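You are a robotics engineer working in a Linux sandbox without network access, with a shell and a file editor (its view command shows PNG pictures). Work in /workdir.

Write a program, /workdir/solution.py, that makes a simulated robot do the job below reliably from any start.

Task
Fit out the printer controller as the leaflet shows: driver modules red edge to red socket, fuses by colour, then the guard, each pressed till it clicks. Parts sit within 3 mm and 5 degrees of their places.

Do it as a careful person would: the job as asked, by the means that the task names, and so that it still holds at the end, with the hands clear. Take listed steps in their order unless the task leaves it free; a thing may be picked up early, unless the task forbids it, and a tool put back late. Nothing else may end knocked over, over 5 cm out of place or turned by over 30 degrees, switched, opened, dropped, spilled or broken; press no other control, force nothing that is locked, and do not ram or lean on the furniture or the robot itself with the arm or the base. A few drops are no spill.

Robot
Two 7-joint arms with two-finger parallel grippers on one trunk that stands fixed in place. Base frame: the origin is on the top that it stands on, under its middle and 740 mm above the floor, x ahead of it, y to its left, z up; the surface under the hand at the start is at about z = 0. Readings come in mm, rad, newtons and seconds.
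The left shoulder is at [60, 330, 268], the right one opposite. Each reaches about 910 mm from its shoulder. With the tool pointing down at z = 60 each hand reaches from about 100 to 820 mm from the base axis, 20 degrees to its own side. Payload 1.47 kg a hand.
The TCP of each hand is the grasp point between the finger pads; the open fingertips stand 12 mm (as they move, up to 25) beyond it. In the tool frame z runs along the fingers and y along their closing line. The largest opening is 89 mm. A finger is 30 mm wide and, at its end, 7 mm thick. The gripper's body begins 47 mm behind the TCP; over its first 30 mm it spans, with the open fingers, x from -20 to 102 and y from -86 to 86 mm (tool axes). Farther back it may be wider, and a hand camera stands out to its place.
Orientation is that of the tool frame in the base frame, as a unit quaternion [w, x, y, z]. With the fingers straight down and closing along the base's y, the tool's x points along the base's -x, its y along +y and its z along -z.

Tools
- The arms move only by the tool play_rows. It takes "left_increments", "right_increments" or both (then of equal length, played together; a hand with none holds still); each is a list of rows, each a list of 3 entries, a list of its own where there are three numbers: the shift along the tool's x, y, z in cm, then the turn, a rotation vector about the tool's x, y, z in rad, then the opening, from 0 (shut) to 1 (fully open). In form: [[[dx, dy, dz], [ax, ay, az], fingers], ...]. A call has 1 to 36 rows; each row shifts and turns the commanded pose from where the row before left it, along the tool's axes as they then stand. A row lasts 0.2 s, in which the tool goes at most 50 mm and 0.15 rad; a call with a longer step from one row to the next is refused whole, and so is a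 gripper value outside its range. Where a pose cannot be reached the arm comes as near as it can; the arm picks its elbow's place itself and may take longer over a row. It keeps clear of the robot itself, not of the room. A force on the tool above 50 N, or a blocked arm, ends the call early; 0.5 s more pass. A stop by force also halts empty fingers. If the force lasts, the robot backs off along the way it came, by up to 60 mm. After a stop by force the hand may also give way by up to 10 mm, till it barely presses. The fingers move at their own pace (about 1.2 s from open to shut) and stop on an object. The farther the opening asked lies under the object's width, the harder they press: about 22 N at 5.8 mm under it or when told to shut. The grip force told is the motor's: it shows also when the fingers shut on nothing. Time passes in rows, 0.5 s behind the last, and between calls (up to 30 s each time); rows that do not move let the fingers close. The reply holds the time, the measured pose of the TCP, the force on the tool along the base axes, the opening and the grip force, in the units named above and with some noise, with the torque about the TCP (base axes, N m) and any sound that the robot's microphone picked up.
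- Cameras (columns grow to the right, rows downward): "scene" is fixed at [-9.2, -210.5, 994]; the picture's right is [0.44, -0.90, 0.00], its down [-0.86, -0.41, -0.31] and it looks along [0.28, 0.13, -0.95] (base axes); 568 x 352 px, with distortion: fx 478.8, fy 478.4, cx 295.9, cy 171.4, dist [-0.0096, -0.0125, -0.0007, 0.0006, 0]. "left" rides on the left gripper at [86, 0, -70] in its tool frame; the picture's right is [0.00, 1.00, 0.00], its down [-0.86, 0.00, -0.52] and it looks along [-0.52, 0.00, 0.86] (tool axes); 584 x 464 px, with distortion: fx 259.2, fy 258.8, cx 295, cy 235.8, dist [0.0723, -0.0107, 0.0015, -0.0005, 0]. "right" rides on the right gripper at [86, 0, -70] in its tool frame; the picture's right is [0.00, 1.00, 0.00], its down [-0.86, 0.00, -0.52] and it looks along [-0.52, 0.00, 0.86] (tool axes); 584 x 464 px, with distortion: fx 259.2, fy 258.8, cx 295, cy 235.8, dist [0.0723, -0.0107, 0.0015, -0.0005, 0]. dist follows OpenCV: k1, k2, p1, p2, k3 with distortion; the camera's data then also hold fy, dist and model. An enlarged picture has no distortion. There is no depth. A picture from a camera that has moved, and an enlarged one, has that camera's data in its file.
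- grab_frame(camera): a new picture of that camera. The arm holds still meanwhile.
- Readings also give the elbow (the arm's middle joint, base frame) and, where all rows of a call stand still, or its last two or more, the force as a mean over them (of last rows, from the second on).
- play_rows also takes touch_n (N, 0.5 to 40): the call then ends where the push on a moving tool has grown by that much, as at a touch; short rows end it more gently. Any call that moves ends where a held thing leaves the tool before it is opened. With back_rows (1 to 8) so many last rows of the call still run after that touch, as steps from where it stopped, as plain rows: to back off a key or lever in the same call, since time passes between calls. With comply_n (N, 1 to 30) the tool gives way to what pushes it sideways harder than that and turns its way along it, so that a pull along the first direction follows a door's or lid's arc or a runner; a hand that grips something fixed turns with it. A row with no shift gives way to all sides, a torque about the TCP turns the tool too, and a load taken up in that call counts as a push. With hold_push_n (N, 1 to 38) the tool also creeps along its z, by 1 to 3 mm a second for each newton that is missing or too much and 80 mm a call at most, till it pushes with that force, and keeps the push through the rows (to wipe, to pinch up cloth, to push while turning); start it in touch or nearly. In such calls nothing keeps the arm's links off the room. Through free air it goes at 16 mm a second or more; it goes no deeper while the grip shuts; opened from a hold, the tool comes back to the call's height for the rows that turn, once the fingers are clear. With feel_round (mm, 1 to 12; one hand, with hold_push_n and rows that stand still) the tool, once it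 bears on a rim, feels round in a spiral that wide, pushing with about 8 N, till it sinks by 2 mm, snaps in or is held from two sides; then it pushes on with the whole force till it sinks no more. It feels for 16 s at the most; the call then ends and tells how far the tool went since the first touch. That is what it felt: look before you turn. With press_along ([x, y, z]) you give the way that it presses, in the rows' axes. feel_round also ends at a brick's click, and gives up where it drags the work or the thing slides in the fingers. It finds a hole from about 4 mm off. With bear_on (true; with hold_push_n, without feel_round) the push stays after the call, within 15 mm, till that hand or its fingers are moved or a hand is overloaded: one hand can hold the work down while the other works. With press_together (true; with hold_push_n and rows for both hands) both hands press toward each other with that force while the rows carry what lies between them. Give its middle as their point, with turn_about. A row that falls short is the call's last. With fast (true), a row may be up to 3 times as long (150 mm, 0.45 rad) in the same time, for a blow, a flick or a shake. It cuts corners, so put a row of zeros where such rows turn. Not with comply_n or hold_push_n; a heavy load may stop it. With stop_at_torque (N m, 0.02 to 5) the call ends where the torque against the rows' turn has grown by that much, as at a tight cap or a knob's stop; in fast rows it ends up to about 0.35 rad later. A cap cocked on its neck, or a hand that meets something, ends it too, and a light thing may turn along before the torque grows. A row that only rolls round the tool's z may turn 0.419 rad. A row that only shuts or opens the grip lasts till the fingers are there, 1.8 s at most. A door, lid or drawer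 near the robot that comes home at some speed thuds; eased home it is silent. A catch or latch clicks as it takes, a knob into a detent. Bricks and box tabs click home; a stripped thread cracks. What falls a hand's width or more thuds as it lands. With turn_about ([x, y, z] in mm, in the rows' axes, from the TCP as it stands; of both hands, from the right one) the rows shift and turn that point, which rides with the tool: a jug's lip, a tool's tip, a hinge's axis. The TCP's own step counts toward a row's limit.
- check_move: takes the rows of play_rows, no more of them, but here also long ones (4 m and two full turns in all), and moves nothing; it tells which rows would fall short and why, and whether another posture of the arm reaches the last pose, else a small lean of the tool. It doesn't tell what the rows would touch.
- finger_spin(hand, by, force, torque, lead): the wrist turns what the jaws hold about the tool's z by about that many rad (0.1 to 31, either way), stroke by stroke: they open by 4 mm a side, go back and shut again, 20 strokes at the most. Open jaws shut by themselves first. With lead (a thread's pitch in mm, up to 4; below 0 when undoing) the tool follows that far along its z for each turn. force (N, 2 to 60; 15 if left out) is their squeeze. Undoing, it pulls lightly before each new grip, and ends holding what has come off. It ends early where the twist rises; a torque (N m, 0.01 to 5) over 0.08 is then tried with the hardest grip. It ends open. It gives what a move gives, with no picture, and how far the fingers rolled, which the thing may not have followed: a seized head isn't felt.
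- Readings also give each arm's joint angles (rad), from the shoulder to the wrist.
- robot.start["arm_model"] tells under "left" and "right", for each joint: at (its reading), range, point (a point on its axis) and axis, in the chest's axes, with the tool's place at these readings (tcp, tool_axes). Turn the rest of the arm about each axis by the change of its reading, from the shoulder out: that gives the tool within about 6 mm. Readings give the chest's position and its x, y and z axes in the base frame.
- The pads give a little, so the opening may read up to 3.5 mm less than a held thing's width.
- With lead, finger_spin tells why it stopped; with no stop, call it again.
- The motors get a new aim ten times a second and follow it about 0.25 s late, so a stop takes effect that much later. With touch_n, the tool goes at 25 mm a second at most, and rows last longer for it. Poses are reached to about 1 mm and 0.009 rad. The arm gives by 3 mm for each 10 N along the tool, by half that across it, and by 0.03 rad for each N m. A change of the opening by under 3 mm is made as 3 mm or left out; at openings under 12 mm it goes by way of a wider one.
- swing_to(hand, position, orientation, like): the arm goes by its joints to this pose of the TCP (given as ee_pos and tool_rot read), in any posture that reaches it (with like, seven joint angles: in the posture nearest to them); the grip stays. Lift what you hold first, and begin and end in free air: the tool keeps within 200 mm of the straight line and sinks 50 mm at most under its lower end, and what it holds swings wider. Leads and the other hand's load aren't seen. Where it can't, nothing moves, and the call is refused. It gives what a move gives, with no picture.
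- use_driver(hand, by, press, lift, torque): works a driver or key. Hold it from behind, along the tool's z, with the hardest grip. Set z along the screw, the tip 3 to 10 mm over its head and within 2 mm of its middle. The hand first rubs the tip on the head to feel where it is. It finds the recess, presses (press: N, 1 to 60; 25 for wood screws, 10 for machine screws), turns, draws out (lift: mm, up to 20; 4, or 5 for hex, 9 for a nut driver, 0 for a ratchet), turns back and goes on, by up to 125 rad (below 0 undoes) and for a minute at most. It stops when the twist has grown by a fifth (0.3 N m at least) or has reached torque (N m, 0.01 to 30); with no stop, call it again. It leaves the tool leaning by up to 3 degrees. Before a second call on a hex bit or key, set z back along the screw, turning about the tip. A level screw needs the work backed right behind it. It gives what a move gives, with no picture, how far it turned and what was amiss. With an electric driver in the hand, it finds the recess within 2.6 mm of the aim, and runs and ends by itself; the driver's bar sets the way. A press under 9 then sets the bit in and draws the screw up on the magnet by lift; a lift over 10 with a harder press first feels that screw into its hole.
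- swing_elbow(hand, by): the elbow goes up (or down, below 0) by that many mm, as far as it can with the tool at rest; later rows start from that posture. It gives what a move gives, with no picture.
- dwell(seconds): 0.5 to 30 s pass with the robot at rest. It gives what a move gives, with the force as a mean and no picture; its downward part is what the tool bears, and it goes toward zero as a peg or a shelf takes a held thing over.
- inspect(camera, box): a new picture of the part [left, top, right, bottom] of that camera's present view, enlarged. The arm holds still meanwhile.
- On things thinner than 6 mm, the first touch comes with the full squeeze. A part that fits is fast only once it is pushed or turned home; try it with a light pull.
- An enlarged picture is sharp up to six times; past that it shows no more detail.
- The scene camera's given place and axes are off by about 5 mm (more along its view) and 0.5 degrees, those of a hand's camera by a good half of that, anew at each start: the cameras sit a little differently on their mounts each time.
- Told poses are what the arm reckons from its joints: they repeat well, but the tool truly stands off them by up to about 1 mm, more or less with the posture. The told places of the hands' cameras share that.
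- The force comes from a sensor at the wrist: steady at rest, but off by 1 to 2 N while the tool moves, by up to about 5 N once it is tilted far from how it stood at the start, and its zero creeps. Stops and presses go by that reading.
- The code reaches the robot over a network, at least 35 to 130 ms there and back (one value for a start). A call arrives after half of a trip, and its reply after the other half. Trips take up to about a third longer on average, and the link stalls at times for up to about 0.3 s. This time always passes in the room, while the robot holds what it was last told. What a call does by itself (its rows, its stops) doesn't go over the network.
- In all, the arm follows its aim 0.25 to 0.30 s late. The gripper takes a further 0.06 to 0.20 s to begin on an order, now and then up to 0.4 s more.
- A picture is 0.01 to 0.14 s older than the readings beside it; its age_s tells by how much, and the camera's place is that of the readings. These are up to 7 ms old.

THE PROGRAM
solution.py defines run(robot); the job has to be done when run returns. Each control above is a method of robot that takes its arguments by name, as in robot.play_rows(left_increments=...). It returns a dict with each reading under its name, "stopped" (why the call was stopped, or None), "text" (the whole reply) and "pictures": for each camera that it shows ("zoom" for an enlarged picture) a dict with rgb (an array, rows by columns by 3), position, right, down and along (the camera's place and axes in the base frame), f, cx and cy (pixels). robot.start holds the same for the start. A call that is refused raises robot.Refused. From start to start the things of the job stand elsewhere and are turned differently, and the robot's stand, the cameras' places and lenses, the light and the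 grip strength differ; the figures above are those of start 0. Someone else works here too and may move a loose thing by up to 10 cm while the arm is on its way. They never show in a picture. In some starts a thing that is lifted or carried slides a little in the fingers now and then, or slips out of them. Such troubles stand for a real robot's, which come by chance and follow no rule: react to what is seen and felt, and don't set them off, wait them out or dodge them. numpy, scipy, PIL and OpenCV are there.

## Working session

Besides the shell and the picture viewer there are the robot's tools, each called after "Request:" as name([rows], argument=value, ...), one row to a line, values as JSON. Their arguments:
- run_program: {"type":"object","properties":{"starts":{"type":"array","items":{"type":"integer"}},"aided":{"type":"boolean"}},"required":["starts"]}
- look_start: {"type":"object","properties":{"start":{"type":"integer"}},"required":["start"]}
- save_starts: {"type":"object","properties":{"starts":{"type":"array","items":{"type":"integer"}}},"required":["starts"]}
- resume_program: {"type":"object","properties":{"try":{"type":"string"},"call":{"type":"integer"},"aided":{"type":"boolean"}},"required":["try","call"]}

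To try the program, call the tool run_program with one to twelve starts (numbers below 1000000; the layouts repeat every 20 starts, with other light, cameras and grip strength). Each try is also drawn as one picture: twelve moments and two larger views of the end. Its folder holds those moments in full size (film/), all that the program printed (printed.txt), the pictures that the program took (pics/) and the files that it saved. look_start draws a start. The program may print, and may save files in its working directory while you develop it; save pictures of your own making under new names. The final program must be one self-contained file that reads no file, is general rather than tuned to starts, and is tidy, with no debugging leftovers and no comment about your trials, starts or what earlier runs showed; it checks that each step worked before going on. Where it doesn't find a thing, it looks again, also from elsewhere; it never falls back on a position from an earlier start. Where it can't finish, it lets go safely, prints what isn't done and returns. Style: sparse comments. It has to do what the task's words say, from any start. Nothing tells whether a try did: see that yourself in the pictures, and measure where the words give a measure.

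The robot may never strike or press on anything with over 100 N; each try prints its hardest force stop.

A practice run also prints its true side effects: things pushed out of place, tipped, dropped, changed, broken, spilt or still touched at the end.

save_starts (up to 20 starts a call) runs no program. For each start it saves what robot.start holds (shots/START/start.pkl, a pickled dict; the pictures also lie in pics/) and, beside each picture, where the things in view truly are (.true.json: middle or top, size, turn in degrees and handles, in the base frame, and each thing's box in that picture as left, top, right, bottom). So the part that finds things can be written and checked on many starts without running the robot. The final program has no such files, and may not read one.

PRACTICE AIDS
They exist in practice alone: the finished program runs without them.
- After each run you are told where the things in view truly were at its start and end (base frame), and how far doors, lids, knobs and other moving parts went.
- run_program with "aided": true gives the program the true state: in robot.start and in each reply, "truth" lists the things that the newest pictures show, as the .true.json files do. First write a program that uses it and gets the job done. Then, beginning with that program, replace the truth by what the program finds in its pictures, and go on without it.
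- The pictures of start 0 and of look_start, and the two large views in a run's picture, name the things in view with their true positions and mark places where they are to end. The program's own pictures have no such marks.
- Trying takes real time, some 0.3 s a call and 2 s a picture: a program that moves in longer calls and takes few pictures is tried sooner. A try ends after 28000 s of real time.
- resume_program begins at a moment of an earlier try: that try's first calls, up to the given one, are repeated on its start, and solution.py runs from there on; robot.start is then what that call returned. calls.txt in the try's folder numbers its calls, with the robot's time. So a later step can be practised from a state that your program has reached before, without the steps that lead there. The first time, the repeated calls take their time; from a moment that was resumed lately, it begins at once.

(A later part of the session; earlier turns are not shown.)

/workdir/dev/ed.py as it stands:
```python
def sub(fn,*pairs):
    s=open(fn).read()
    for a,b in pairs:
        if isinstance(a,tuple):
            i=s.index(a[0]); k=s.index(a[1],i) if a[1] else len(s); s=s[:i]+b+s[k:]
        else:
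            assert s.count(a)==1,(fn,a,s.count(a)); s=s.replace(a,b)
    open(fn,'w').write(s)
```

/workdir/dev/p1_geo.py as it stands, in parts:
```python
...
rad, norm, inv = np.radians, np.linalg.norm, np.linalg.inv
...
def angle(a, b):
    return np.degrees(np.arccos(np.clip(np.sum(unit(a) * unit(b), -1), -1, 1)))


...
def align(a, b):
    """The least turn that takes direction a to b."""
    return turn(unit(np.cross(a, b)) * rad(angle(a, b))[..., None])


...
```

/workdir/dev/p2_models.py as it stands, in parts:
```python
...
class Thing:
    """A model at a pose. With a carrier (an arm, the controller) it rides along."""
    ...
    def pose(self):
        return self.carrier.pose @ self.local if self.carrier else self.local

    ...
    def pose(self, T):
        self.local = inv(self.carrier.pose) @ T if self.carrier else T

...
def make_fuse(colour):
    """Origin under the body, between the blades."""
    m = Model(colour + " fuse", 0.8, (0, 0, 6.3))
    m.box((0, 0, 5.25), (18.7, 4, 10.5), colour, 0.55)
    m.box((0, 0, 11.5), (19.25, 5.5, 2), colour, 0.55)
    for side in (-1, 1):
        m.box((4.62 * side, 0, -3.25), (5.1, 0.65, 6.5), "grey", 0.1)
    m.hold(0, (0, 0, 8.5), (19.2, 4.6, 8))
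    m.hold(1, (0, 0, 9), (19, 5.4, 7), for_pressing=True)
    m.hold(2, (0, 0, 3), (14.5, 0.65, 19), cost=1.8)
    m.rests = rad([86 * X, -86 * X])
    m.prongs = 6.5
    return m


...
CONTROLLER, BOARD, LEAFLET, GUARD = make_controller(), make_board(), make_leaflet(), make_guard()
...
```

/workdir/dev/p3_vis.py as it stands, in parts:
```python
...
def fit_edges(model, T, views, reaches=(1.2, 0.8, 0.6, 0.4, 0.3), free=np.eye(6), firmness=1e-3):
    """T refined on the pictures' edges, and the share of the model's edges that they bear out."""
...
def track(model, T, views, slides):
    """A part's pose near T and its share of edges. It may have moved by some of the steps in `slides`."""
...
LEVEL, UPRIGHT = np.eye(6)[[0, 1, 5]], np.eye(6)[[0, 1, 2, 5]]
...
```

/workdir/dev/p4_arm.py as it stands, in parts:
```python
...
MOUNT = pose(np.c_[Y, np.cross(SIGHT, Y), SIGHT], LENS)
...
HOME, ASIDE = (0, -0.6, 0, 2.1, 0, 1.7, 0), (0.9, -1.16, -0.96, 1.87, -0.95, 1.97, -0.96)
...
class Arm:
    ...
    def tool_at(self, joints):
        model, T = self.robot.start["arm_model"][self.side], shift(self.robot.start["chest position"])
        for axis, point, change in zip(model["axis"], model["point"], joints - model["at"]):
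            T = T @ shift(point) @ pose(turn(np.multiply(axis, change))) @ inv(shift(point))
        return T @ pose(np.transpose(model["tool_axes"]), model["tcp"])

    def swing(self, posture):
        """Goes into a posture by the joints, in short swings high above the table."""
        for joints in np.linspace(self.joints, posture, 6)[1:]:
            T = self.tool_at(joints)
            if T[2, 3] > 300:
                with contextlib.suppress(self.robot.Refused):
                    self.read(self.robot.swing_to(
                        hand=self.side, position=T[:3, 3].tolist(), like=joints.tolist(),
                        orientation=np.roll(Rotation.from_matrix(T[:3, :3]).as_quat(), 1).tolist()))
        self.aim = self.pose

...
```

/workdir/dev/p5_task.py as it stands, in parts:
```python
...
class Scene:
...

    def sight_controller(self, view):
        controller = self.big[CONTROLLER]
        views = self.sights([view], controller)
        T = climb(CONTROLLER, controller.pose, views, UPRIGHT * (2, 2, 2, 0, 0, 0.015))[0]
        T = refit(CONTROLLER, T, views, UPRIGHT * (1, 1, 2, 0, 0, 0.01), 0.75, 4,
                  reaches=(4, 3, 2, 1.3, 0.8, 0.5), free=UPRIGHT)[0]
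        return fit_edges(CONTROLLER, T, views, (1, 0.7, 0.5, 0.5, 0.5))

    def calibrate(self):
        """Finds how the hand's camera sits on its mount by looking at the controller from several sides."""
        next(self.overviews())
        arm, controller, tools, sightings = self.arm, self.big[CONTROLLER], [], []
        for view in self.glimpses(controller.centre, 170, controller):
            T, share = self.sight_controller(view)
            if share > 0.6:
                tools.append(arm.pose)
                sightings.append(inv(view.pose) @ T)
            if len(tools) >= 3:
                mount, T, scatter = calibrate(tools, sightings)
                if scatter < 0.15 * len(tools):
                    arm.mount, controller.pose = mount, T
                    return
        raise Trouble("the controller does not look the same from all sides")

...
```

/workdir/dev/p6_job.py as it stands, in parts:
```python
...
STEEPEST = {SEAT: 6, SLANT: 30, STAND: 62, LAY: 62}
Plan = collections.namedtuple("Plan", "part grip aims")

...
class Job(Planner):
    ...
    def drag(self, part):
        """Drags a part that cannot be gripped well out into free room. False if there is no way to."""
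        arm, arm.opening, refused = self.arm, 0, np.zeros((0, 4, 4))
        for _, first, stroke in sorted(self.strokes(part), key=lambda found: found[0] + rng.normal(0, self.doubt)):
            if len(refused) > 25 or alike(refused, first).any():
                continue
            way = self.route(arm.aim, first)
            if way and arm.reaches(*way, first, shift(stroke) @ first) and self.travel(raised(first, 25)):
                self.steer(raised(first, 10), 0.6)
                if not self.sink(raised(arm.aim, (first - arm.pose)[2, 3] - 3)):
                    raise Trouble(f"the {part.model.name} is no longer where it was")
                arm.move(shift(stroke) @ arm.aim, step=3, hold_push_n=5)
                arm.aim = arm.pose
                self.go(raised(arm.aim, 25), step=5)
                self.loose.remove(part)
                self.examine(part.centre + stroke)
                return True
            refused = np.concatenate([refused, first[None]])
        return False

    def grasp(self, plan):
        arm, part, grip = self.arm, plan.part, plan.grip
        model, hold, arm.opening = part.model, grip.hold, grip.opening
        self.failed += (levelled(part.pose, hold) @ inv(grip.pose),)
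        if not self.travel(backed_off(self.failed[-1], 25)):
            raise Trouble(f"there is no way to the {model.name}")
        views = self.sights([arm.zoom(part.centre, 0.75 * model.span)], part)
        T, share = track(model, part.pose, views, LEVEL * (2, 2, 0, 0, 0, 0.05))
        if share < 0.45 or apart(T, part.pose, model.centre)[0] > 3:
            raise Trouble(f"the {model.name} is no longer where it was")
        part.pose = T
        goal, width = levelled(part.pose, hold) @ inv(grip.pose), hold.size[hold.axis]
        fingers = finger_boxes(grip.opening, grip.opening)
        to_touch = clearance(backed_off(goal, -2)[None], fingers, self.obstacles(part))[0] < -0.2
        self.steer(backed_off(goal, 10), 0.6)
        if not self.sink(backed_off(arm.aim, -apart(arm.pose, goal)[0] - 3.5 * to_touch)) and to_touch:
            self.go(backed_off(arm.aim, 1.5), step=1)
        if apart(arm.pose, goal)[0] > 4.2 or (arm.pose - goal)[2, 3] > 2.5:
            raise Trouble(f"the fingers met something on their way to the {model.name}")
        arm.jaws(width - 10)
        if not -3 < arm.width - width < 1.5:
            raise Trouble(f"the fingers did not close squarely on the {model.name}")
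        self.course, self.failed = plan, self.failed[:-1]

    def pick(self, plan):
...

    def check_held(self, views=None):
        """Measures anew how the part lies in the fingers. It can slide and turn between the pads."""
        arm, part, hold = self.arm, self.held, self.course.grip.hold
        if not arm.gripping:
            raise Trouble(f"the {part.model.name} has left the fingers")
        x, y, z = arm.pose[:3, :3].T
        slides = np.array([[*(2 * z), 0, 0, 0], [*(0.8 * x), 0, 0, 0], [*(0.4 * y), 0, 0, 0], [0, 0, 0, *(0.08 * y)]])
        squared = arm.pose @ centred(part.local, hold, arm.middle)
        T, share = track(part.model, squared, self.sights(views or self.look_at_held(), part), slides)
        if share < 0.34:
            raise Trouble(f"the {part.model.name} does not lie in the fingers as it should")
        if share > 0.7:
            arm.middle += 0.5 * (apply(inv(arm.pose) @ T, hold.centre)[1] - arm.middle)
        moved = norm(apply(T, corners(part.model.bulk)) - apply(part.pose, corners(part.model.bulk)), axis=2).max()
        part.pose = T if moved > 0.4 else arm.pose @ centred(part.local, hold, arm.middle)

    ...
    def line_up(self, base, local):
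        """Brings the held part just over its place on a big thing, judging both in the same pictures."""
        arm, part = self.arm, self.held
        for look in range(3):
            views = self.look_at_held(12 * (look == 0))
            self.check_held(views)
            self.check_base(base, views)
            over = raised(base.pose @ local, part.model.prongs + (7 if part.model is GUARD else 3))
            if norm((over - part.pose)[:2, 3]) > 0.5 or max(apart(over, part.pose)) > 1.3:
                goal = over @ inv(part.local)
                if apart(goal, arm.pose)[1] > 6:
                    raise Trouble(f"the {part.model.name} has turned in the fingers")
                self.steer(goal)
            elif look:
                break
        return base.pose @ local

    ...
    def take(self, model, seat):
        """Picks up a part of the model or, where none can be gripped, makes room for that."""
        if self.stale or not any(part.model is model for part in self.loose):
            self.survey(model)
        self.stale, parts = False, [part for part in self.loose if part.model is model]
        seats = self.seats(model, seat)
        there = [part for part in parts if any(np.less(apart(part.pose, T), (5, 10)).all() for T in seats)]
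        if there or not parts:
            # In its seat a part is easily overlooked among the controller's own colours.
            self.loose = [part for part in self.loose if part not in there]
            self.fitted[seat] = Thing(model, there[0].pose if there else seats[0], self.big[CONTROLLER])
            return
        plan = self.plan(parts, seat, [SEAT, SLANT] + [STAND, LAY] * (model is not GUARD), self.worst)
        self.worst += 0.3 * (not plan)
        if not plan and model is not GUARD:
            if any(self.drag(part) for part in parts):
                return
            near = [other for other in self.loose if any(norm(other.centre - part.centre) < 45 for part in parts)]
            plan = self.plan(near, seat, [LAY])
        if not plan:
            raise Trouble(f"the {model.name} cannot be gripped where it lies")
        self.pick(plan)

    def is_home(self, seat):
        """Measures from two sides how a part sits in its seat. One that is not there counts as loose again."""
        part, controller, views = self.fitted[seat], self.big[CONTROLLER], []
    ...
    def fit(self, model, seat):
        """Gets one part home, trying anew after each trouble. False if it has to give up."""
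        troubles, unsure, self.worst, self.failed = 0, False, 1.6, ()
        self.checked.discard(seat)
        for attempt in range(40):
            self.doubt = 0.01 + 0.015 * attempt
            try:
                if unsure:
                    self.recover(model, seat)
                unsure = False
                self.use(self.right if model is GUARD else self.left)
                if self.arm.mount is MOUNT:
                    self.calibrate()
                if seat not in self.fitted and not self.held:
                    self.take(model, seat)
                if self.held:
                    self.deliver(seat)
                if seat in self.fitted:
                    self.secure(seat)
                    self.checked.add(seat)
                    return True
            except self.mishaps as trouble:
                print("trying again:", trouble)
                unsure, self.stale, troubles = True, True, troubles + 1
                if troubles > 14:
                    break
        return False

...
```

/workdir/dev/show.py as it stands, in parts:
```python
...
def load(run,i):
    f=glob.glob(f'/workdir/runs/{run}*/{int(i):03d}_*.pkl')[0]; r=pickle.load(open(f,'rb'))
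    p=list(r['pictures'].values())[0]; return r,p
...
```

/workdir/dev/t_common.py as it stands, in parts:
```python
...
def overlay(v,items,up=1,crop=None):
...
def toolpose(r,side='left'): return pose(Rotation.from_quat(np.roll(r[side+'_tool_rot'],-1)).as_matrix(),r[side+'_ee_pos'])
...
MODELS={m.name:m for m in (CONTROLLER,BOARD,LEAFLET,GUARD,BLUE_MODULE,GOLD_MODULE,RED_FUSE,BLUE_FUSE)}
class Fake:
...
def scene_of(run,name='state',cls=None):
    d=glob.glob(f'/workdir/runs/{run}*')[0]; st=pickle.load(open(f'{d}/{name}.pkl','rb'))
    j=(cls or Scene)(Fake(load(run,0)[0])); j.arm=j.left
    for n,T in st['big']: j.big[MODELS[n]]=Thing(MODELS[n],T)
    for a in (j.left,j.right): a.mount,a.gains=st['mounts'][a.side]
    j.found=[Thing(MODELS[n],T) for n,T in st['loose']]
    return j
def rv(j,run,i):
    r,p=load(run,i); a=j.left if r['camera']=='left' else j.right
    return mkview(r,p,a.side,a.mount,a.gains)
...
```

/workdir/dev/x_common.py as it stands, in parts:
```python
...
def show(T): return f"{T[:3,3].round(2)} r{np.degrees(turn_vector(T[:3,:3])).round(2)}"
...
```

```bash
cd /workdir; grep -n "TROUBLE" runs/044_start135/log.txt | cut -c1-150; awk '/> calibrate/{c++} c==2' runs/044_start135/log.txt | head -50 | cut -c1-170
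```

```text
153:!!! TROUBLE in deliver: the left arm was stopped: stopped in row 19 (left hand): the held thing left the tool; the commanded pose is now the measu
365:!!! TROUBLE in deliver: the left arm was stopped: stopped in row 21 (left hand): the held thing left the tool; the commanded pose is now the measu
421:!!! TROUBLE in deliver: the left arm was stopped: stopped in row 12 (left hand): the held thing left the tool; the commanded pose is now the measu
990:!!! TROUBLE in calibrate: the controller does not look the same from all sides z#166
1007:!!! TROUBLE in calibrate: the controller does not look the same from all sides z#175
1024:!!! TROUBLE in calibrate: the controller does not look the same from all sides z#184
1041:!!! TROUBLE in calibrate: the controller does not look the same from all sides z#193
1084:!!! TROUBLE in deliver: the right arm was stopped: stopped in row 10 (right hand): the held thing left the tool; the commanded pose is now the me
> calibrate z#158
[755] r 19  t=1379.6 p=[300.1, -190.2, 330.7] w=89.0/0 F=[0.4, 0.2, -0.3] el=527 q=[0.5, -0.7, 0.0, 2.3, 0.0, 1.5, -1.0]  
   locate controller 0.47 167 [ 217. -186.   39.] zoom#159
[759] r 11  t=1385.4 p=[198.8, -168.3, 154.0] w=89.0/0 F=[0.9, 0.3, -0.3] el=483 q=[0.9, -0.9, 0.0, 3.0, 0.0, 1.1, -1.5]  
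[762] r 19  t=1390.1 p=[239.1, -171.4, 153.3] w=89.0/0 F=[0.6, 0.6, -0.3] el=501 q=[0.4, -0.8, 0.4, 2.9, 0.3, 1.1, -0.1]  
[765] r 19  t=1394.8 p=[227.8, -208.6, 153.5] w=89.0/0 F=[0.9, 0.5, -0.5] el=428 q=[0.0, -1.1, 0.6, 3.0, 0.6, 1.3, 1.3]  
[768] r 27  t=1401.1 p=[218.7, -159.9, 153.4] w=89.0/0 F=[0.8, 0.6, -0.2] el=504 q=[0.7, -0.8, 0.2, 2.9, 0.2, 1.0, -0.8]  
[771] r 19  t=1405.8 p=[242.0, -192.7, 153.8] w=89.0/0 F=[1.0, 0.4, -0.2] el=479 q=[0.2, -0.9, 0.5, 2.9, 0.4, 1.1, 0.6]  
[774] r 35  t=1413.7 p=[192.1, -186.2, 153.3] w=89.0/0 F=[0.7, 0.7, -0.8] el=453 q=[1.0, -1.1, -0.2, 3.0, -0.2, 1.2, -2.2]  
[777] r 36  t=1421.8 p=[230.3, -189.3, 153.4] w=89.0/0 F=[0.6, 0.3, -0.7] el=441 q=[0.0, -1.1, 0.7, 2.9, 0.6, 1.3, 1.3]  
[778] r 7  t=1423.8 p=[212.2, -209.5, 153.2] w=89.0/0 F=[0.8, 0.5, -0.7] el=385 q=[-0.1, -1.3, 0.7, 3.0, 0.7, 1.4, 1.8]  
!!! TROUBLE in calibrate: the controller does not look the same from all sides z#166
> recover z#167
[780] r 4  t=1425.4 p=[212.1, -209.5, 153.2] w=89.0/0 F=[0.7, 0.5, -0.5] el=385 q=[-0.1, -1.3, 0.7, 3.0, 0.7, 1.4, 1.8]  
< recover 1s 
> use z#167
< use 0s 
```

```bash
cd /workdir/dev; cat > t_cal2.py <<'E'
from t_common import *
run='044_start135'
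j=scene_of(run,'trouble167'); j.arm=j.right
st=pickle.load(open(f'/workdir/runs/{run}/trouble167.pkl','rb'))
for k,(n,T) in enumerate(st['fitted']): j.fitted[k]=Thing(MODELS[n],T)
ims=[];tools=[];ss=[]
for i in range(160,167):
    v=rv(j,run,i); T,share=j.sight_controller(v)
    r=load(run,i)[0]
    print(i,round(share,2),show(T),[t['centre'] for t in r['truth'] if t['name']=='printer controller'])
    tools.append(toolpose(r,'right')); ss.append(inv(v.pose)@T)
    if len(tools)>=3: print('   scatter',calibrate(tools,ss)[2])
    ims.append(overlay(v,[(CONTROLLER,T)]))
mosaic(ims[:6],'/workdir/v/a.png',3,1.0)
E
python3 t_cal2.py
```

```text
160 0.61 [ 211.94 -185.76   44.19] r[  0.29  -0.01 -88.09] [[216.0, -192.0, 40.0]]
161 0.55 [ 223.05 -187.65   44.38] r[  0.21  -0.2  -88.21] [[216.0, -192.0, 40.0]]
162 0.61 [ 220.33 -197.91   44.7 ] r[  0.21  -0.32 -88.32] [[216.0, -192.0, 40.0]]
   scatter 0.2895318240633182
163 0.68 [ 217.75 -183.6    44.48] r[  0.44   0.05 -88.21] [[216.0, -192.0, 40.0]]
   scatter 0.2615169774847516
164 0.55 [ 223.92 -193.28   44.82] r[  0.28  -0.35 -88.26] [[216.0, -192.0, 40.0]]
   scatter 0.2593611398363431
165 0.53 [ 209.48 -190.66   44.32] r[  0.12   0.38 -88.25] [[216.0, -192.0, 40.0]]
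   scatter 0.2751151254728779
166 0.57 [ 215.64 -197.98   44.51] r[  0.15  -0.2  -88.15] [[216.0, -192.0, 40.0]]
   scatter 0.26191079019752006
```

View /workdir/v/a.png

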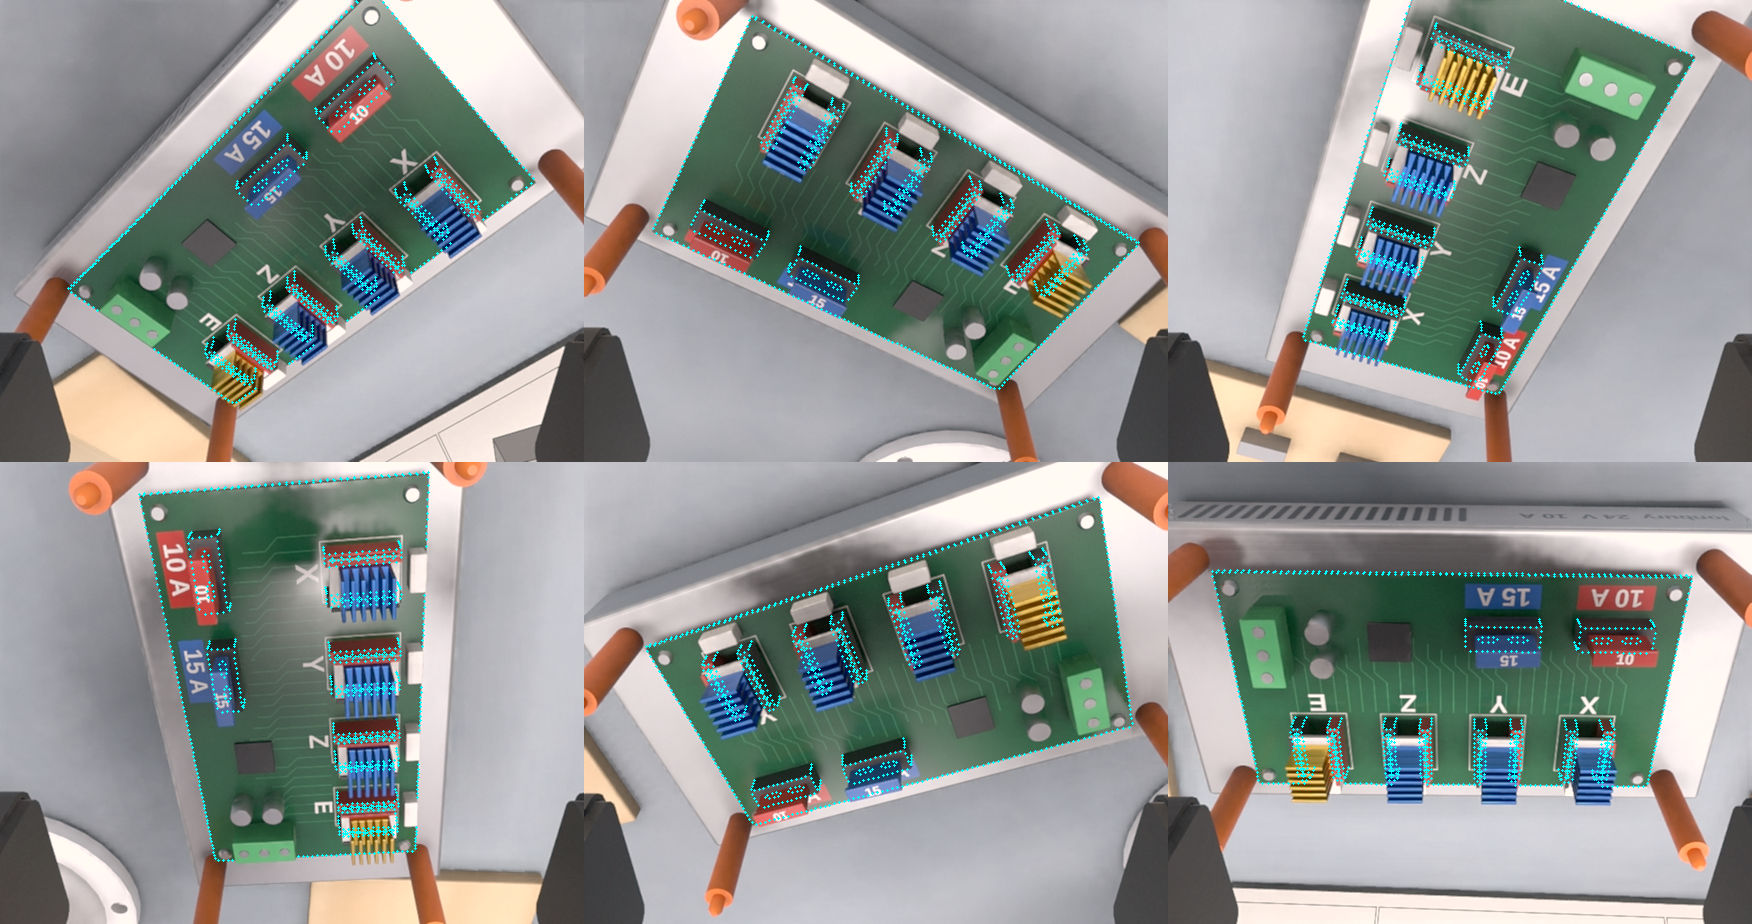

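```bash
cd /workdir/dev; cat > /tmp/e.py <<'E'
from ed import sub
sub('p5_task.py',
('''    def sight_controller(self, view):
        controller = self.big[CONTROLLER]
''','''    def sight_controller(self, view):
        """The controller's pose in the camera's frame, and its share of edges."""
        controller = self.big[CONTROLLER]
'''),
('''        return fit_edges(CONTROLLER, T, views, (1, 0.7, 0.5, 0.5, 0.5))
''','''        # The fitted parts hide the right edges only if the camera is moved to suit the known controller.
        views[0].pose = controller.pose @ inv(T) @ view.pose
        T, share = fit_edges(CONTROLLER, controller.pose, views, (1, 0.7, 0.5, 0.5, 0.5))
        return inv(views[0].pose) @ T, share
'''),
('''            T, share = self.sight_controller(view)
            if share > 0.6:
                tools.append(arm.pose)
                sightings.append(inv(view.pose) @ T)
''','''            sighting, share = self.sight_controller(view)
            if share > 0.6:
                tools.append(arm.pose)
                sightings.append(sighting)
'''))
sub('p6_job.py',
('''        T, share = track(model, part.pose, views, LEVEL * (2, 2, 0, 0, 0, 0.05))
''','''        across = 2 * align(Z, part.centre - views[0].eye).T[:2]
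        T, share = track(model, part.pose, views, np.vstack([np.c_[across, 0 * across], 0.05 * LEVEL[2]]))
'''),
('(first - arm.pose)[2, 3] - 3)','(first - arm.pose)[2, 3] - 6.5)'),
('''    def check_held(self, views=None):
        """Measures anew how the part lies in the fingers. It can slide and turn between the pads."""''',
'''    def check_held(self, views=None, proof=0):
        """Measures anew how the part lies in the fingers. A slide is believed from a share of `proof` on."""'''),
('part.pose = T if moved > 0.4 else','part.pose = T if moved > 0.4 and share > proof else'),
('            self.check_held(views)\n','            self.check_held(views, 0.78 * (look > 0))\n'),
('''        self.pick(plan)

    def is_home''','''        self.pick(plan)
        self.worst = FAIR

    def is_home'''),
('0, False, 1.6, ()','0, False, FAIR, ()'),
('''Plan = collections''','''# The highest cost of a grip that is tried before the part has been dragged.
FAIR = 1.6
Plan = collections'''),
('for attempt in range(40):\n            self.doubt = 0.01 + 0.015 * attempt','for attempt in range(80):\n            self.doubt = 0.01 + 0.015 * min(attempt, 20)'),
('troubles > 14','troubles > 30'))
sub('p2_models.py',('(14.5, 0.65, 19), cost=1.8','(14.5, 0.65, 19), cost=2.2'))
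sub('p4_arm.py',
('''        for joints in np.linspace(self.joints, posture, 6)[1:]:
            T = self.tool_at(joints)
''','''        for joints in np.linspace(self.joints, posture, 6)[1:]:
            while self.tool_at(joints)[2, 3] <= 300 and joints[3] > 1.2:
                joints[3] -= 0.1
            T = self.tool_at(joints)
'''))
E
PYTHONPATH=. python3 /tmp/e.py; cat > t_cal2.py <<'E'
from t_common import *
run='044_start135'
j=scene_of(run,'trouble167'); j.arm=j.right
st=pickle.load(open(f'/workdir/runs/{run}/trouble167.pkl','rb'))
for k,(n,T) in enumerate(st['fitted']): j.fitted[k]=Thing(MODELS[n],T)
ims=[];tools=[];ss=[]
for i in range(160,167):
    v=rv(j,run,i); T,share=j.sight_controller(v)
    r=load(run,i)[0]
    print(i,round(share,2),show(v.pose@T))
    tools.append(toolpose(r,'right')); ss.append(T)
    if len(tools)>=3: m,C,s=calibrate(tools,ss); print('   scatter',s,show(inv(MOUNT)@m),show(C))
st=pickle.load(open(sorted(glob.glob('/workdir/shots/*/start.pkl'))[0],'rb'))
for side,qs in (('left',[([-0.6, 0.8, 2.2, 1.8, -0.6, 1.8, -1.5],HOME),([-1.9, 0.9, 3.0, 1.8, -0.3, 1.8, -1.5],HOME)]),('right',[(HOME,ASIDE),(ASIDE,HOME)])):
  a=Arm(Fake(st),side)
  for q,g in qs:
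    print()
    for jj in np.linspace(q,g,6)[1:]:
        z=a.tool_at(jj)[2,3]
        while a.tool_at(jj)[2,3]<=300 and jj[3]>1.2: jj[3]-=0.1
        T=a.tool_at(jj); print(jj.round(2),round(z),T[:3,3].round(),round(angle(T[:3,2],-Z)))
E
python3 t_cal2.py
```

```text
160 0.79 [ 211.9  -185.7    44.54] r[  0.52   0.08 -88.08]
161 0.7 [ 223.06 -187.65   44.41] r[  0.21  -0.16 -88.2 ]
162 0.91 [ 220.31 -197.88   44.54] r[  0.08  -0.15 -88.32]
   scatter 0.270776056994086 [0.36 2.98 8.25] r[-0.14 -0.14 -0.09] [ 217.21 -191.09   39.22] r[  0.16   0.01 -88.18]
163 0.82 [ 217.75 -183.58   44.5 ] r[  0.52   0.05 -88.23]
   scatter 0.24277077647019737 [0.35 2.92 8.29] r[-0.18 -0.14 -0.08] [ 217.23 -191.01   39.22] r[  0.18   0.03 -88.2 ]
164 0.72 [ 223.9 -193.3   44.8] r[  0.28  -0.28 -88.27]
   scatter 0.23845222362307236 [0.26 2.82 8.3 ] r[-0.18 -0.13 -0.08] [ 217.16 -190.97   39.22] r[  0.2    0.02 -88.21]
165 0.7 [ 209.47 -190.67   44.31] r[  0.13   0.41 -88.25]
   scatter 0.2536331583054602 [0.16 2.88 8.3 ] r[-0.18 -0.13 -0.12] [ 217.05 -190.9    39.22] r[  0.19   0.04 -88.18]
166 0.79 [ 215.65 -198.01   44.48] r[  0.08  -0.12 -88.15]
   scatter 0.24455248867959017 [0.22 2.85 8.3 ] r[-0.19 -0.13 -0.09] [ 217.14 -190.9    39.22] r[  0.21   0.01 -88.19]

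[-0.48  0.52  1.76  1.76 -0.48  1.78 -1.2 ] 282 [312.  12. 312.] 16
[-0.36  0.24  1.32  1.62 -0.36  1.76 -0.9 ] 240 [392.  49. 332.] 18
[-0.24 -0.04  0.88  1.78 -0.24  1.74 -0.6 ] 265 [403. 148. 327.] 25
[-0.12 -0.32  0.44  2.04 -0.12  1.72 -0.3 ] 327 [363. 260. 327.] 24
[ 0.  -0.6  0.   2.1  0.   1.7  0. ] 390 [336. 330. 390.] 3

[-1.52  0.6   2.4   1.86 -0.24  1.78 -1.2 ] 411 [335. 148. 411.] 9
[-1.14  0.3   1.8   1.82 -0.18  1.76 -0.9 ] 279 [384. 150. 310.] 22
[-0.76  0.    1.2   1.78 -0.12  1.74 -0.6 ] 249 [420. 194. 310.] 23
[-0.38 -0.3   0.6   2.04 -0.06  1.72 -0.3 ] 311 [367. 276. 311.] 25
[ 0.  -0.6  0.   2.1  0.   1.7  0. ] 390 [336. 330. 390.] 3

[ 0.18 -0.71 -0.19  2.05 -0.19  1.75 -0.19] 429 [ 314. -390.  429.] 4
[ 0.36 -0.82 -0.38  2.01 -0.38  1.81 -0.38] 448 [ 295. -460.  448.] 7
[ 0.54 -0.94 -0.58  1.96 -0.57  1.86 -0.58] 440 [ 284. -534.  440.] 8
[ 0.72 -1.05 -0.77  1.92 -0.76  1.92 -0.77] 403 [ 285. -605.  403.] 5
[ 0.9  -1.16 -0.96  1.87 -0.95  1.97 -0.96] 339 [ 299. -662.  339.] 0

[ 0.72 -1.05 -0.77  1.92 -0.76  1.92 -0.77] 403 [ 285. -605.  403.] 5
[ 0.54 -0.94 -0.58  1.96 -0.57  1.86 -0.58] 440 [ 284. -534.  440.] 8
[ 0.36 -0.82 -0.38  2.01 -0.38  1.81 -0.38] 448 [ 295. -460.  448.] 7
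[ 0.18 -0.71 -0.19  2.05 -0.19  1.75 -0.19] 429 [ 314. -390.  429.] 4
[ 0.  -0.6  0.   2.1  0.   1.7  0. ] 390 [ 336. -330.  390.] 3
```

```bash
cd /workdir; for s in 044_start132 044_start139 044_start124; do grep -B14 "TROUBLE" runs/$s/log.txt | grep -v -E "^[<>] (use|take|check_held z)" | cut -c1-175; echo ======; done
```

```text
   find gold module 3 [203. 116.  -6.] 0.40 17 tilt 172 zoom#21
[67] l 27  t=133.6 p=[203.5, 90.3, 123.5] w=88.9/0 F=[-0.1, -0.1, -0.1] el=524 q=[1.7, -0.7, -0.7, 2.8, -0.5, 0.9, -0.3]  
   find gold module 4 [203. 114.  -8.] 0.72 33 tilt 180 zoom#22
< survey 193s 
> plan z#23
[69] check: ['row 12, 13, 14, 15, 16, 17, 18, 19, 20 (row 12: joint 4 at its end (1 is at the shoulder); short by 32.0 mm and 0.244 rad; another posture of the arm reaches the
[70] check: ['row 12, 13, 14, 15, 16, 17, 18, 19, 20 (row 12: joint 4 at its end (1 is at the shoulder); short by 31.0 mm and 0.279 rad; another posture of the arm reaches the
[71] check: ["row 12, 13, 14, 15, 16, 17, 18, 19, 20 (row 12: the arm would meet the robot's body; short by 24.0 mm and 0.297 rad; another posture of the arm reaches the last 
[72] check: ['row 12, 13, 14, 15, 16, 17, 18, 19, 20 (row 12: joint 4 at its end (1 is at the shoulder); short by 29.0 mm and 0.332 rad; another posture of the arm reaches the
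< plan 45s blue module at [287. 224.   6.] tilt 97 -> lay axis 2 w 23.0 open 32.0 lean 7 twist -48 hold at [ 0.   0.  20.7] phi 90
> pick z#23
[75] l 11  t=157.2 p=[291.4, 226.2, 79.6] w=31.8/0 F=[-0.1, -0.1, -0.2] el=509 q=[1.2, -0.7, -0.9, 2.9, -0.8, 0.9, -0.3]  
[76] l 8 {'touch_n': 5} t=159.4 p=[291.2, 225.2, 52.6] w=31.8/0 F=[-0.1, 0.0, 0.0] el=528 q=[1.3, -0.6, -1.0, 2.9, -0.8, 0.7, -0.3]  
   track blue module 0.00 d=[0. 0. 0.] 0.0deg zoom#23
!!! TROUBLE in pick: the blue module is no longer where it was z#23
--
[517] l 7  t=1016.4 p=[428.0, 373.9, 53.8] w=24.8/0 F=[-1.0, -0.8, 0.1] el=330 q=[-1.3, -1.3, 2.1, 2.5, 2.7, -0.1, -0.8]  {'stops so far': 1}
[518] check: ['row 7, 8, 9, 10 (row 7: joint 3, 7 at its end (1 is at the shoulder); short by 11.0 mm and 0.297 rad; another posture of the arm reaches the last pose)']
[519] check: ['row 9 (row 9: joint 1, 5 at its end (1 is at the shoulder); short by 11.0 mm and 0.14 rad; another posture of the arm reaches the last pose)']
[520] check: ['row 9, 10 (row 9: joint 1, 5 at its end (1 is at the shoulder); short by 11.0 mm and 0.209 rad; another posture of the arm reaches the last pose)']
[521] check: ['row 8, 9, 10 (row 8: joint 3, 7 at its end (1 is at the shoulder); short by 13.0 mm and 0.244 rad; another posture of the arm reaches the last pose)']
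[522] check: ['row 8, 9 (row 8: joint 1, 5 at its end (1 is at the shoulder); short by 4.0 mm and 0.052 rad; another posture of the arm reaches the last pose)']
[523] check: ['row 6, 7, 8, 9, 10 (row 6: joint 7 at its end (1 is at the shoulder); short by 2.0 mm and 0.244 rad; another posture of the arm reaches the last pose)']
[524] check: ['row 9, 10 (row 9: joint 1, 5 at its end (1 is at the shoulder); short by 11.0 mm and 0.279 rad; another posture of the arm reaches the last pose)']
[525] check: ['row 7, 8, 9, 10 (row 7: joint 3, 7 at its end (1 is at the shoulder); short by 12.0 mm and 0.297 rad; another posture of the arm reaches the last pose)']
[526] check: ['row 9, 10 (row 9: joint 3, 5 at its end (1 is at the shoulder); short by 4.0 mm and 0.105 rad; another posture of the arm reaches the last pose)']
[527] check: ['row 9, 10 (row 9: joint 1, 3, 5 at its end (1 is at the shoulder); short by 6.0 mm and 0.122 rad; another posture of the arm reaches the last pose)']
[528] check: ['row 9 (row 9: joint 1, 3, 5 at its end (1 is at the shoulder); short by 8.0 mm and 0.105 rad; another posture of the arm reaches the last pose)']
[529] check: ['row 6, 7, 8, 9, 10 (row 6: joint 3, 7 at its end (1 is at the shoulder); short by 5.0 mm and 0.209 rad; another posture of the arm reaches the last pose)']
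[530] check: ['row 9, 10 (row 9: joint 1, 3, 5 at its end (1 is at the shoulder); short by 6.0 mm and 0.14 rad; another posture of the arm reaches the last pose)']
!!! TROUBLE in lay: the part is not where it was set down z#101
======
[235] l 0 {'hand': 'left', 'position': [335.43387249804016, 329.9350268701494, 390.25922470986035], 'like': [0.0, -0.6, 0.0, 2.1, 0.0, 1.7, 0.0], 'orientation': [-1.4433810610
[237] l 11  t=415.2 p=[440.7, 301.6, 130.4] w=88.8/0 F=[0.0, 0.0, 0.7] el=566 q=[0.0, -0.1, 0.1, 2.5, 0.0, 0.8, 0.2]  
   find blue module 2 [416. 301.  18.] 0.86 239 tilt 1 zoom#50
< lay 22s 
< deliver 28s 
> plan z#51
< plan 2s blue module at [415. 301.  17.] tilt 1 -> seat axis 1 w 15.0 open 24.0 lean 1 twist 54 hold at [ 0.   0.  22.2] phi 0
> pick z#51
[241] l 11  t=421.1 p=[415.0, 300.5, 80.6] w=24.0/0 F=[0.4, -0.3, 0.6] el=565 q=[-0.0, -0.1, 0.1, 2.6, 0.0, 0.6, 1.0]  
[242] l 6 {'touch_n': 5} t=422.8 p=[414.6, 300.3, 64.8] w=24.0/0 F=[0.4, 0.2, 0.8] el=564 q=[-0.0, -0.1, 0.1, 2.7, -0.0, 0.5, 1.0]  
   track blue module 0.00 d=[0. 0. 0.] 0.0deg zoom#51
!!! TROUBLE in pick: the blue module is no longer where it was z#51
--
[466] check: ['row 9 (row 9: joint 1, 5 at its end (1 is at the shoulder); short by 9.0 mm and 0.105 rad; another posture of the arm reaches the last pose)']
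[467] check: ['row 9, 10 (row 9: joint 1, 3, 5, 7 at its end (1 is at the shoulder); short by 5.0 mm and 0.157 rad; another posture of the arm reaches the last pose)']
[468] check: ['row 6, 7, 8, 9, 10 (row 6: joint 3, 7 at its end (1 is at the shoulder); short by 2.0 mm and 0.105 rad; another posture of the arm reaches the last pose)']
[469] check: ['row 9 (row 9: joint 1, 5 at its end (1 is at the shoulder); short by 9.0 mm and 0.14 rad; another posture of the arm reaches the last pose)']
[470] check: ['row 7, 8, 9, 10 (row 7: joint 3, 7 at its end (1 is at the shoulder); short by 3.0 mm and 0.07 rad; another posture of the arm reaches the last pose)']
[471] check: ['row 9 (row 9: joint 1, 5 at its end (1 is at the shoulder); short by 6.0 mm and 0.105 rad; another posture of the arm reaches the last pose)']
[472] check: ['row 6, 7, 8, 9, 10 (row 6: joint 3, 7 at its end (1 is at the shoulder); short by 4.0 mm and 0.436 rad; another posture of the arm reaches the last pose)']
[473] check: ['row 8, 9 (row 8: joint 1, 5 at its end (1 is at the shoulder); short by 5.0 mm and 0.035 rad; another posture of the arm reaches the last pose)']
[474] check: ['row 8, 9, 10 (row 8: joint 1, 5 at its end (1 is at the shoulder); short by 4.0 mm and 0.07 rad; another posture of the arm reaches the last pose)']
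[475] check: ['row 6, 7, 8, 9, 10 (row 6: joint 3, 7 at its end (1 is at the shoulder); short by 2.0 mm and 0.087 rad; another posture of the arm reaches the last pose)']
[476] check: ['row 8, 9, 10 (row 8: joint 1, 5 at its end (1 is at the shoulder); short by 12.0 mm and 0.035 rad; another posture of the arm reaches the last pose)']
[477] check: ['row 7, 8, 9, 10 (row 7: joint 1, 3, 7 at its end (1 is at the shoulder); short by 2.0 mm and 0.07 rad; another posture of the arm reaches the last pose)']
[478] check: ['row 9, 10 (row 9: joint 1, 5 at its end (1 is at the shoulder); short by 15.0 mm and 0.175 rad; another posture of the arm reaches the last pose)']
[479] check: ['row 6, 7, 8, 9, 10 (row 6: joint 3, 7 at its end (1 is at the shoulder); short by 8.0 mm and 0.367 rad; another posture of the arm reaches the last pose)']
!!! TROUBLE in lay: the part is not where it was set down z#88
======
< survey 140s 
> plan z#20
[64] check: ["row 9, 10, 11, 12 (row 9: the arm would meet the robot's body; short by 10.0 mm and 0.14 rad; another posture of the arm reaches the last pose)"]
[65] check: ["row 9, 10, 11 (row 9: the arm would meet the robot's body; short by 10.0 mm and 0.14 rad; another posture of the arm reaches the last pose)"]
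[66] check: ["row 9, 10, 11, 12, 19, 20 (row 9: the arm would meet the robot's body; short by 10.0 mm and 0.14 rad; another posture of the arm reaches the last pose)"]
[67] check: ["row 9, 10, 11, 12 (row 9: the arm would meet the robot's body; short by 10.0 mm and 0.14 rad; another posture of the arm reaches the last pose)"]
[68] check: ["row 9, 10, 11, 12 (row 9: the arm would meet the robot's body; short by 10.0 mm and 0.14 rad; another posture of the arm reaches the last pose)"]
[69] check: ["row 9, 10, 11, 12, 13, 14, 15, 16, 17, 18, 19, 20 (row 9: the arm would meet the robot's body; short by 10.0 mm and 0.14 rad; another posture of the arm reaches 
< plan 14s blue module at [280.  32.  16.] tilt 98 -> stand axis 1 w 15.0 open 24.0 lean 58 twist -15 hold at [-9.   0.  27.5] phi 40
> pick z#20
[72] l 11  t=145.5 p=[273.3, 49.2, 80.6] w=24.0/0 F=[-0.2, -0.5, 0.1] el=444 q=[2.7, -0.8, -2.2, 3.1, -0.3, -1.1, -0.9]  
[73] l 6 {'touch_n': 5} t=147.4 p=[273.3, 49.7, 62.3] w=24.0/0 F=[-0.1, 0.0, 0.1] el=431 q=[2.8, -0.9, -2.4, 3.1, -0.4, -1.2, -0.9]  
   track blue module 0.80 d=[-0.04  0.42 -0.09] 1.7deg zoom#20
[75] l 6 {'touch_n': 4} t=148.4 p=[273.3, 49.6, 61.5] w=24.0/0 F=[-0.1, 0.2, 0.2] el=430 q=[2.8, -0.9, -2.4, 3.1, -0.4, -1.2, -0.9]  
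!!! TROUBLE in pick: the left arm was stopped: out of reach z#20
--
[166] l 6 {'touch_n': 5} t=328.0 p=[415.7, 300.5, 62.6] w=23.6/0 F=[0.0, -0.4, 0.8] el=563 q=[-0.0, -0.0, 0.1, 2.6, 0.0, 0.5, -1.6]  
   track blue module 0.98 d=[-0.15  0.12  0.13] 0.2deg zoom#42
[168] l 6 {'touch_n': 4} t=330.1 p=[415.1, 300.4, 47.7] w=23.6/0 F=[0.4, 0.2, 0.0] el=561 q=[-0.0, -0.0, 0.1, 2.7, -0.0, 0.5, -1.6]  
[169] l 13 {'touch_n': 3.5} t=333.4 p=[415.2, 300.5, 38.4] w=23.6/0 F=[0.1, 0.0, 0.1] el=559 q=[-0.0, 0.0, 0.1, 2.7, -0.0, 0.5, -1.6]  
[170] l 4  t=335.3 p=[415.2, 300.5, 38.4] w=14.8/24 F=[0.1, 0.1, 0.1] el=559 q=[-0.0, 0.0, 0.1, 2.7, -0.0, 0.5, -1.6]  
[171] l 7  t=337.3 p=[415.3, 300.4, 63.0] w=14.8/24 F=[0.4, -0.6, 0.0] el=563 q=[-0.0, -0.0, 0.1, 2.6, 0.0, 0.5, -1.6]  
[172] l 5  t=339.0 p=[414.9, 300.5, 82.9] w=14.8/24 F=[0.1, 0.3, 0.4] el=565 q=[-0.0, -0.1, 0.1, 2.6, 0.0, 0.6, -1.6]  
   track blue module 0.88 d=[-0.08  0.21  0.18] 0.3deg zoom#43
< check_held 1s G [ 0.2  0.1 22.3] turned 0.2
< pick 12s 
> deliver z#44
[176] l 27  t=342.0 p=[373.8, 117.3, 94.9] w=5.2/0 F=[0.2, -0.4, 0.5] el=564 q=[0.2, -0.1, 0.4, 2.6, 0.0, 0.7, -0.5] stopped in row 11 (left hand): the held thing left the too
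!!! TROUBLE in deliver: the left arm was stopped: stopped in row 11 (left hand): the held thing left the tool; the commanded pose is now the measured one z#43
--
[353] l 6 {'touch_n': 5} t=675.4 p=[415.8, 299.9, 63.7] w=24.0/0 F=[0.0, -0.8, -0.1] el=562 q=[-0.9, -0.1, 1.0, 2.6, 0.1, 0.6, -1.1]  
   track blue module 0.97 d=[-0.12  0.01  0.07] 0.2deg zoom#79
[355] l 6 {'touch_n': 4} t=677.5 p=[415.2, 299.7, 48.6] w=24.0/0 F=[0.2, -0.6, 0.6] el=561 q=[-0.9, -0.0, 1.0, 2.7, 0.0, 0.5, -1.0]  
[356] l 13 {'touch_n': 3.5} t=680.7 p=[415.2, 299.7, 39.1] w=24.0/0 F=[-0.4, -1.0, 0.3] el=559 q=[-0.9, 0.1, 1.0, 2.7, -0.1, 0.5, -0.9]  
[357] l 4  t=682.6 p=[415.3, 299.7, 39.1] w=15.2/28 F=[0.0, -1.0, 0.4] el=559 q=[-0.9, 0.1, 1.0, 2.7, -0.1, 0.5, -0.9]  
[358] l 7  t=684.7 p=[415.9, 299.2, 63.9] w=15.2/28 F=[0.1, -1.2, 0.4] el=562 q=[-0.9, -0.1, 1.0, 2.6, 0.1, 0.6, -1.1]  
[359] l 5  t=686.4 p=[415.7, 298.9, 83.9] w=15.2/27 F=[-0.1, -0.6, -0.1] el=561 q=[-0.9, -0.2, 1.0, 2.6, 0.3, 0.6, -1.2]  
   track blue module 0.85 d=[ 0.02 -0.01 -0.01] 0.7deg zoom#80
< check_held 1s G [-0.1  0.2 22.9] turned 0.0
< pick 12s 
> deliver z#81
[363] l 27  t=689.4 p=[371.3, 150.7, 95.0] w=4.0/0 F=[0.4, -0.6, 0.4] el=557 q=[-0.5, -0.3, 1.1, 2.6, 0.4, 0.7, -1.5] stopped in row 9 (left hand): the held thing left the too
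!!! TROUBLE in deliver: the left arm was stopped: stopped in row 9 (left hand): the held thing left the tool; the commanded pose is now the measured one z#80
--
[569] l 6 {'touch_n': 4} t=1067.7 p=[223.6, 75.9, 46.2] w=32.5/0 F=[-0.4, -0.5, -0.1] el=565 q=[0.8, -0.2, 0.3, 2.8, 0.1, 0.5, 1.3]  
[570] l 6  t=1069.6 p=[223.4, 76.0, 46.4] w=32.5/0 F=[-0.4, -0.5, 0.7] el=565 q=[0.8, -0.2, 0.3, 2.8, 0.1, 0.5, 1.3]  
[571] l 6  t=1071.5 p=[223.0, 75.3, 46.4] w=32.5/0 F=[-0.3, -0.7, 0.2] el=565 q=[0.8, -0.2, 0.3, 2.8, 0.1, 0.5, 1.3]  
[572] l 13 {'touch_n': 3.5} t=1074.8 p=[223.3, 74.9, 35.0] w=32.5/0 F=[-0.3, -0.3, 0.0] el=565 q=[0.7, -0.1, 0.3, 2.8, 0.1, 0.4, 1.3]  
[573] l 4  t=1076.8 p=[223.3, 74.9, 35.0] w=22.8/26 F=[-0.1, -0.6, 0.0] el=565 q=[0.7, -0.1, 0.3, 2.8, 0.1, 0.4, 1.3]  
[574] l 7  t=1079.0 p=[224.1, 75.5, 60.3] w=22.8/27 F=[0.1, -0.2, 0.0] el=565 q=[0.8, -0.2, 0.3, 2.8, 0.1, 0.5, 1.3]  
[575] l 5  t=1080.7 p=[224.3, 75.3, 80.6] w=22.8/26 F=[0.1, -0.4, 0.1] el=563 q=[0.8, -0.3, 0.2, 2.8, 0.1, 0.6, 1.3]  
   track gold module 0.75 d=[-0.09 -0.11  0.13] 0.3deg zoom#120
< check_held 1s G [ 9.2  0.2 19. ] turned 0.0
< pick 16s 
> deliver z#121
[579] l 19  t=1085.4 p=[398.6, 298.2, 81.4] w=12.4/0 F=[-0.4, -0.3, -0.2] el=565 q=[0.5, -0.2, -0.4, 2.7, 0.1, 0.6, 0.2] stopped in row 17 (left hand): the held thing left the
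!!! TROUBLE in deliver: the left arm was stopped: stopped in row 17 (left hand): the held thing left the tool; the commanded pose is now the measured one z#120
--
[597] l 29  t=1128.7 p=[365.3, 10.5, 164.4] w=88.8/0 F=[0.1, -0.8, 0.1] el=562 q=[1.2, -0.0, -0.4, 2.2, -0.0, 0.9, -1.6]  
[598] l 11 {'touch_n': 5} t=1131.6 p=[365.2, 10.4, 122.1] w=88.8/0 F=[-0.7, -0.9, 0.2] el=557 q=[1.2, 0.1, -0.4, 2.3, 0.0, 0.8, -1.6]  
[601] l 35  t=1139.5 p=[394.5, 50.6, 121.9] w=88.8/0 F=[-0.6, -0.7, -0.1] el=559 q=[1.1, 0.0, -0.4, 2.3, 0.0, 0.8, 1.8]  
   find blue fuse 2 [387.  30.   3.] 0.89 227 tilt 87 zoom#128
[604] l 27  t=1146.9 p=[381.4, 216.4, 122.3] w=88.8/0 F=[-0.3, -0.4, 0.0] el=556 q=[1.1, -0.4, -0.7, 2.6, -0.3, 0.8, -1.3]  
[607] l 19  t=1151.7 p=[415.4, 237.6, 122.7] w=88.8/0 F=[0.0, -0.4, 0.1] el=564 q=[0.8, -0.2, -0.5, 2.6, -0.1, 0.8, 0.3]  
   find gold module 2 [391. 243.  10.] 0.87 156 tilt 97 zoom#130
< survey 58s 
> plan z#131
< plan 2s gold module at [392. 241.   6.] tilt 97 -> stand axis 1 w 15.0 open 24.0 lean 57 twist -61 hold at [-9.   0.  27.5] phi 40
> pick z#131
[611] l 19  t=1159.3 p=[385.9, 259.1, 80.0] w=24.0/0 F=[-0.1, -0.4, 0.3] el=418 q=[1.2, -1.0, -1.8, 2.9, -0.1, 0.4, -1.8]  
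[612] l 8 {'touch_n': 5} t=1161.6 p=[386.1, 259.7, 53.7] w=24.0/0 F=[-0.4, -0.7, 0.4] el=408 q=[1.2, -1.0, -1.9, 2.8, -0.1, 0.3, -1.8]  
   track gold module 0.00 d=[0. 0. 0.] 0.0deg zoom#131
!!! TROUBLE in pick: the gold module is no longer where it was z#131
======
```

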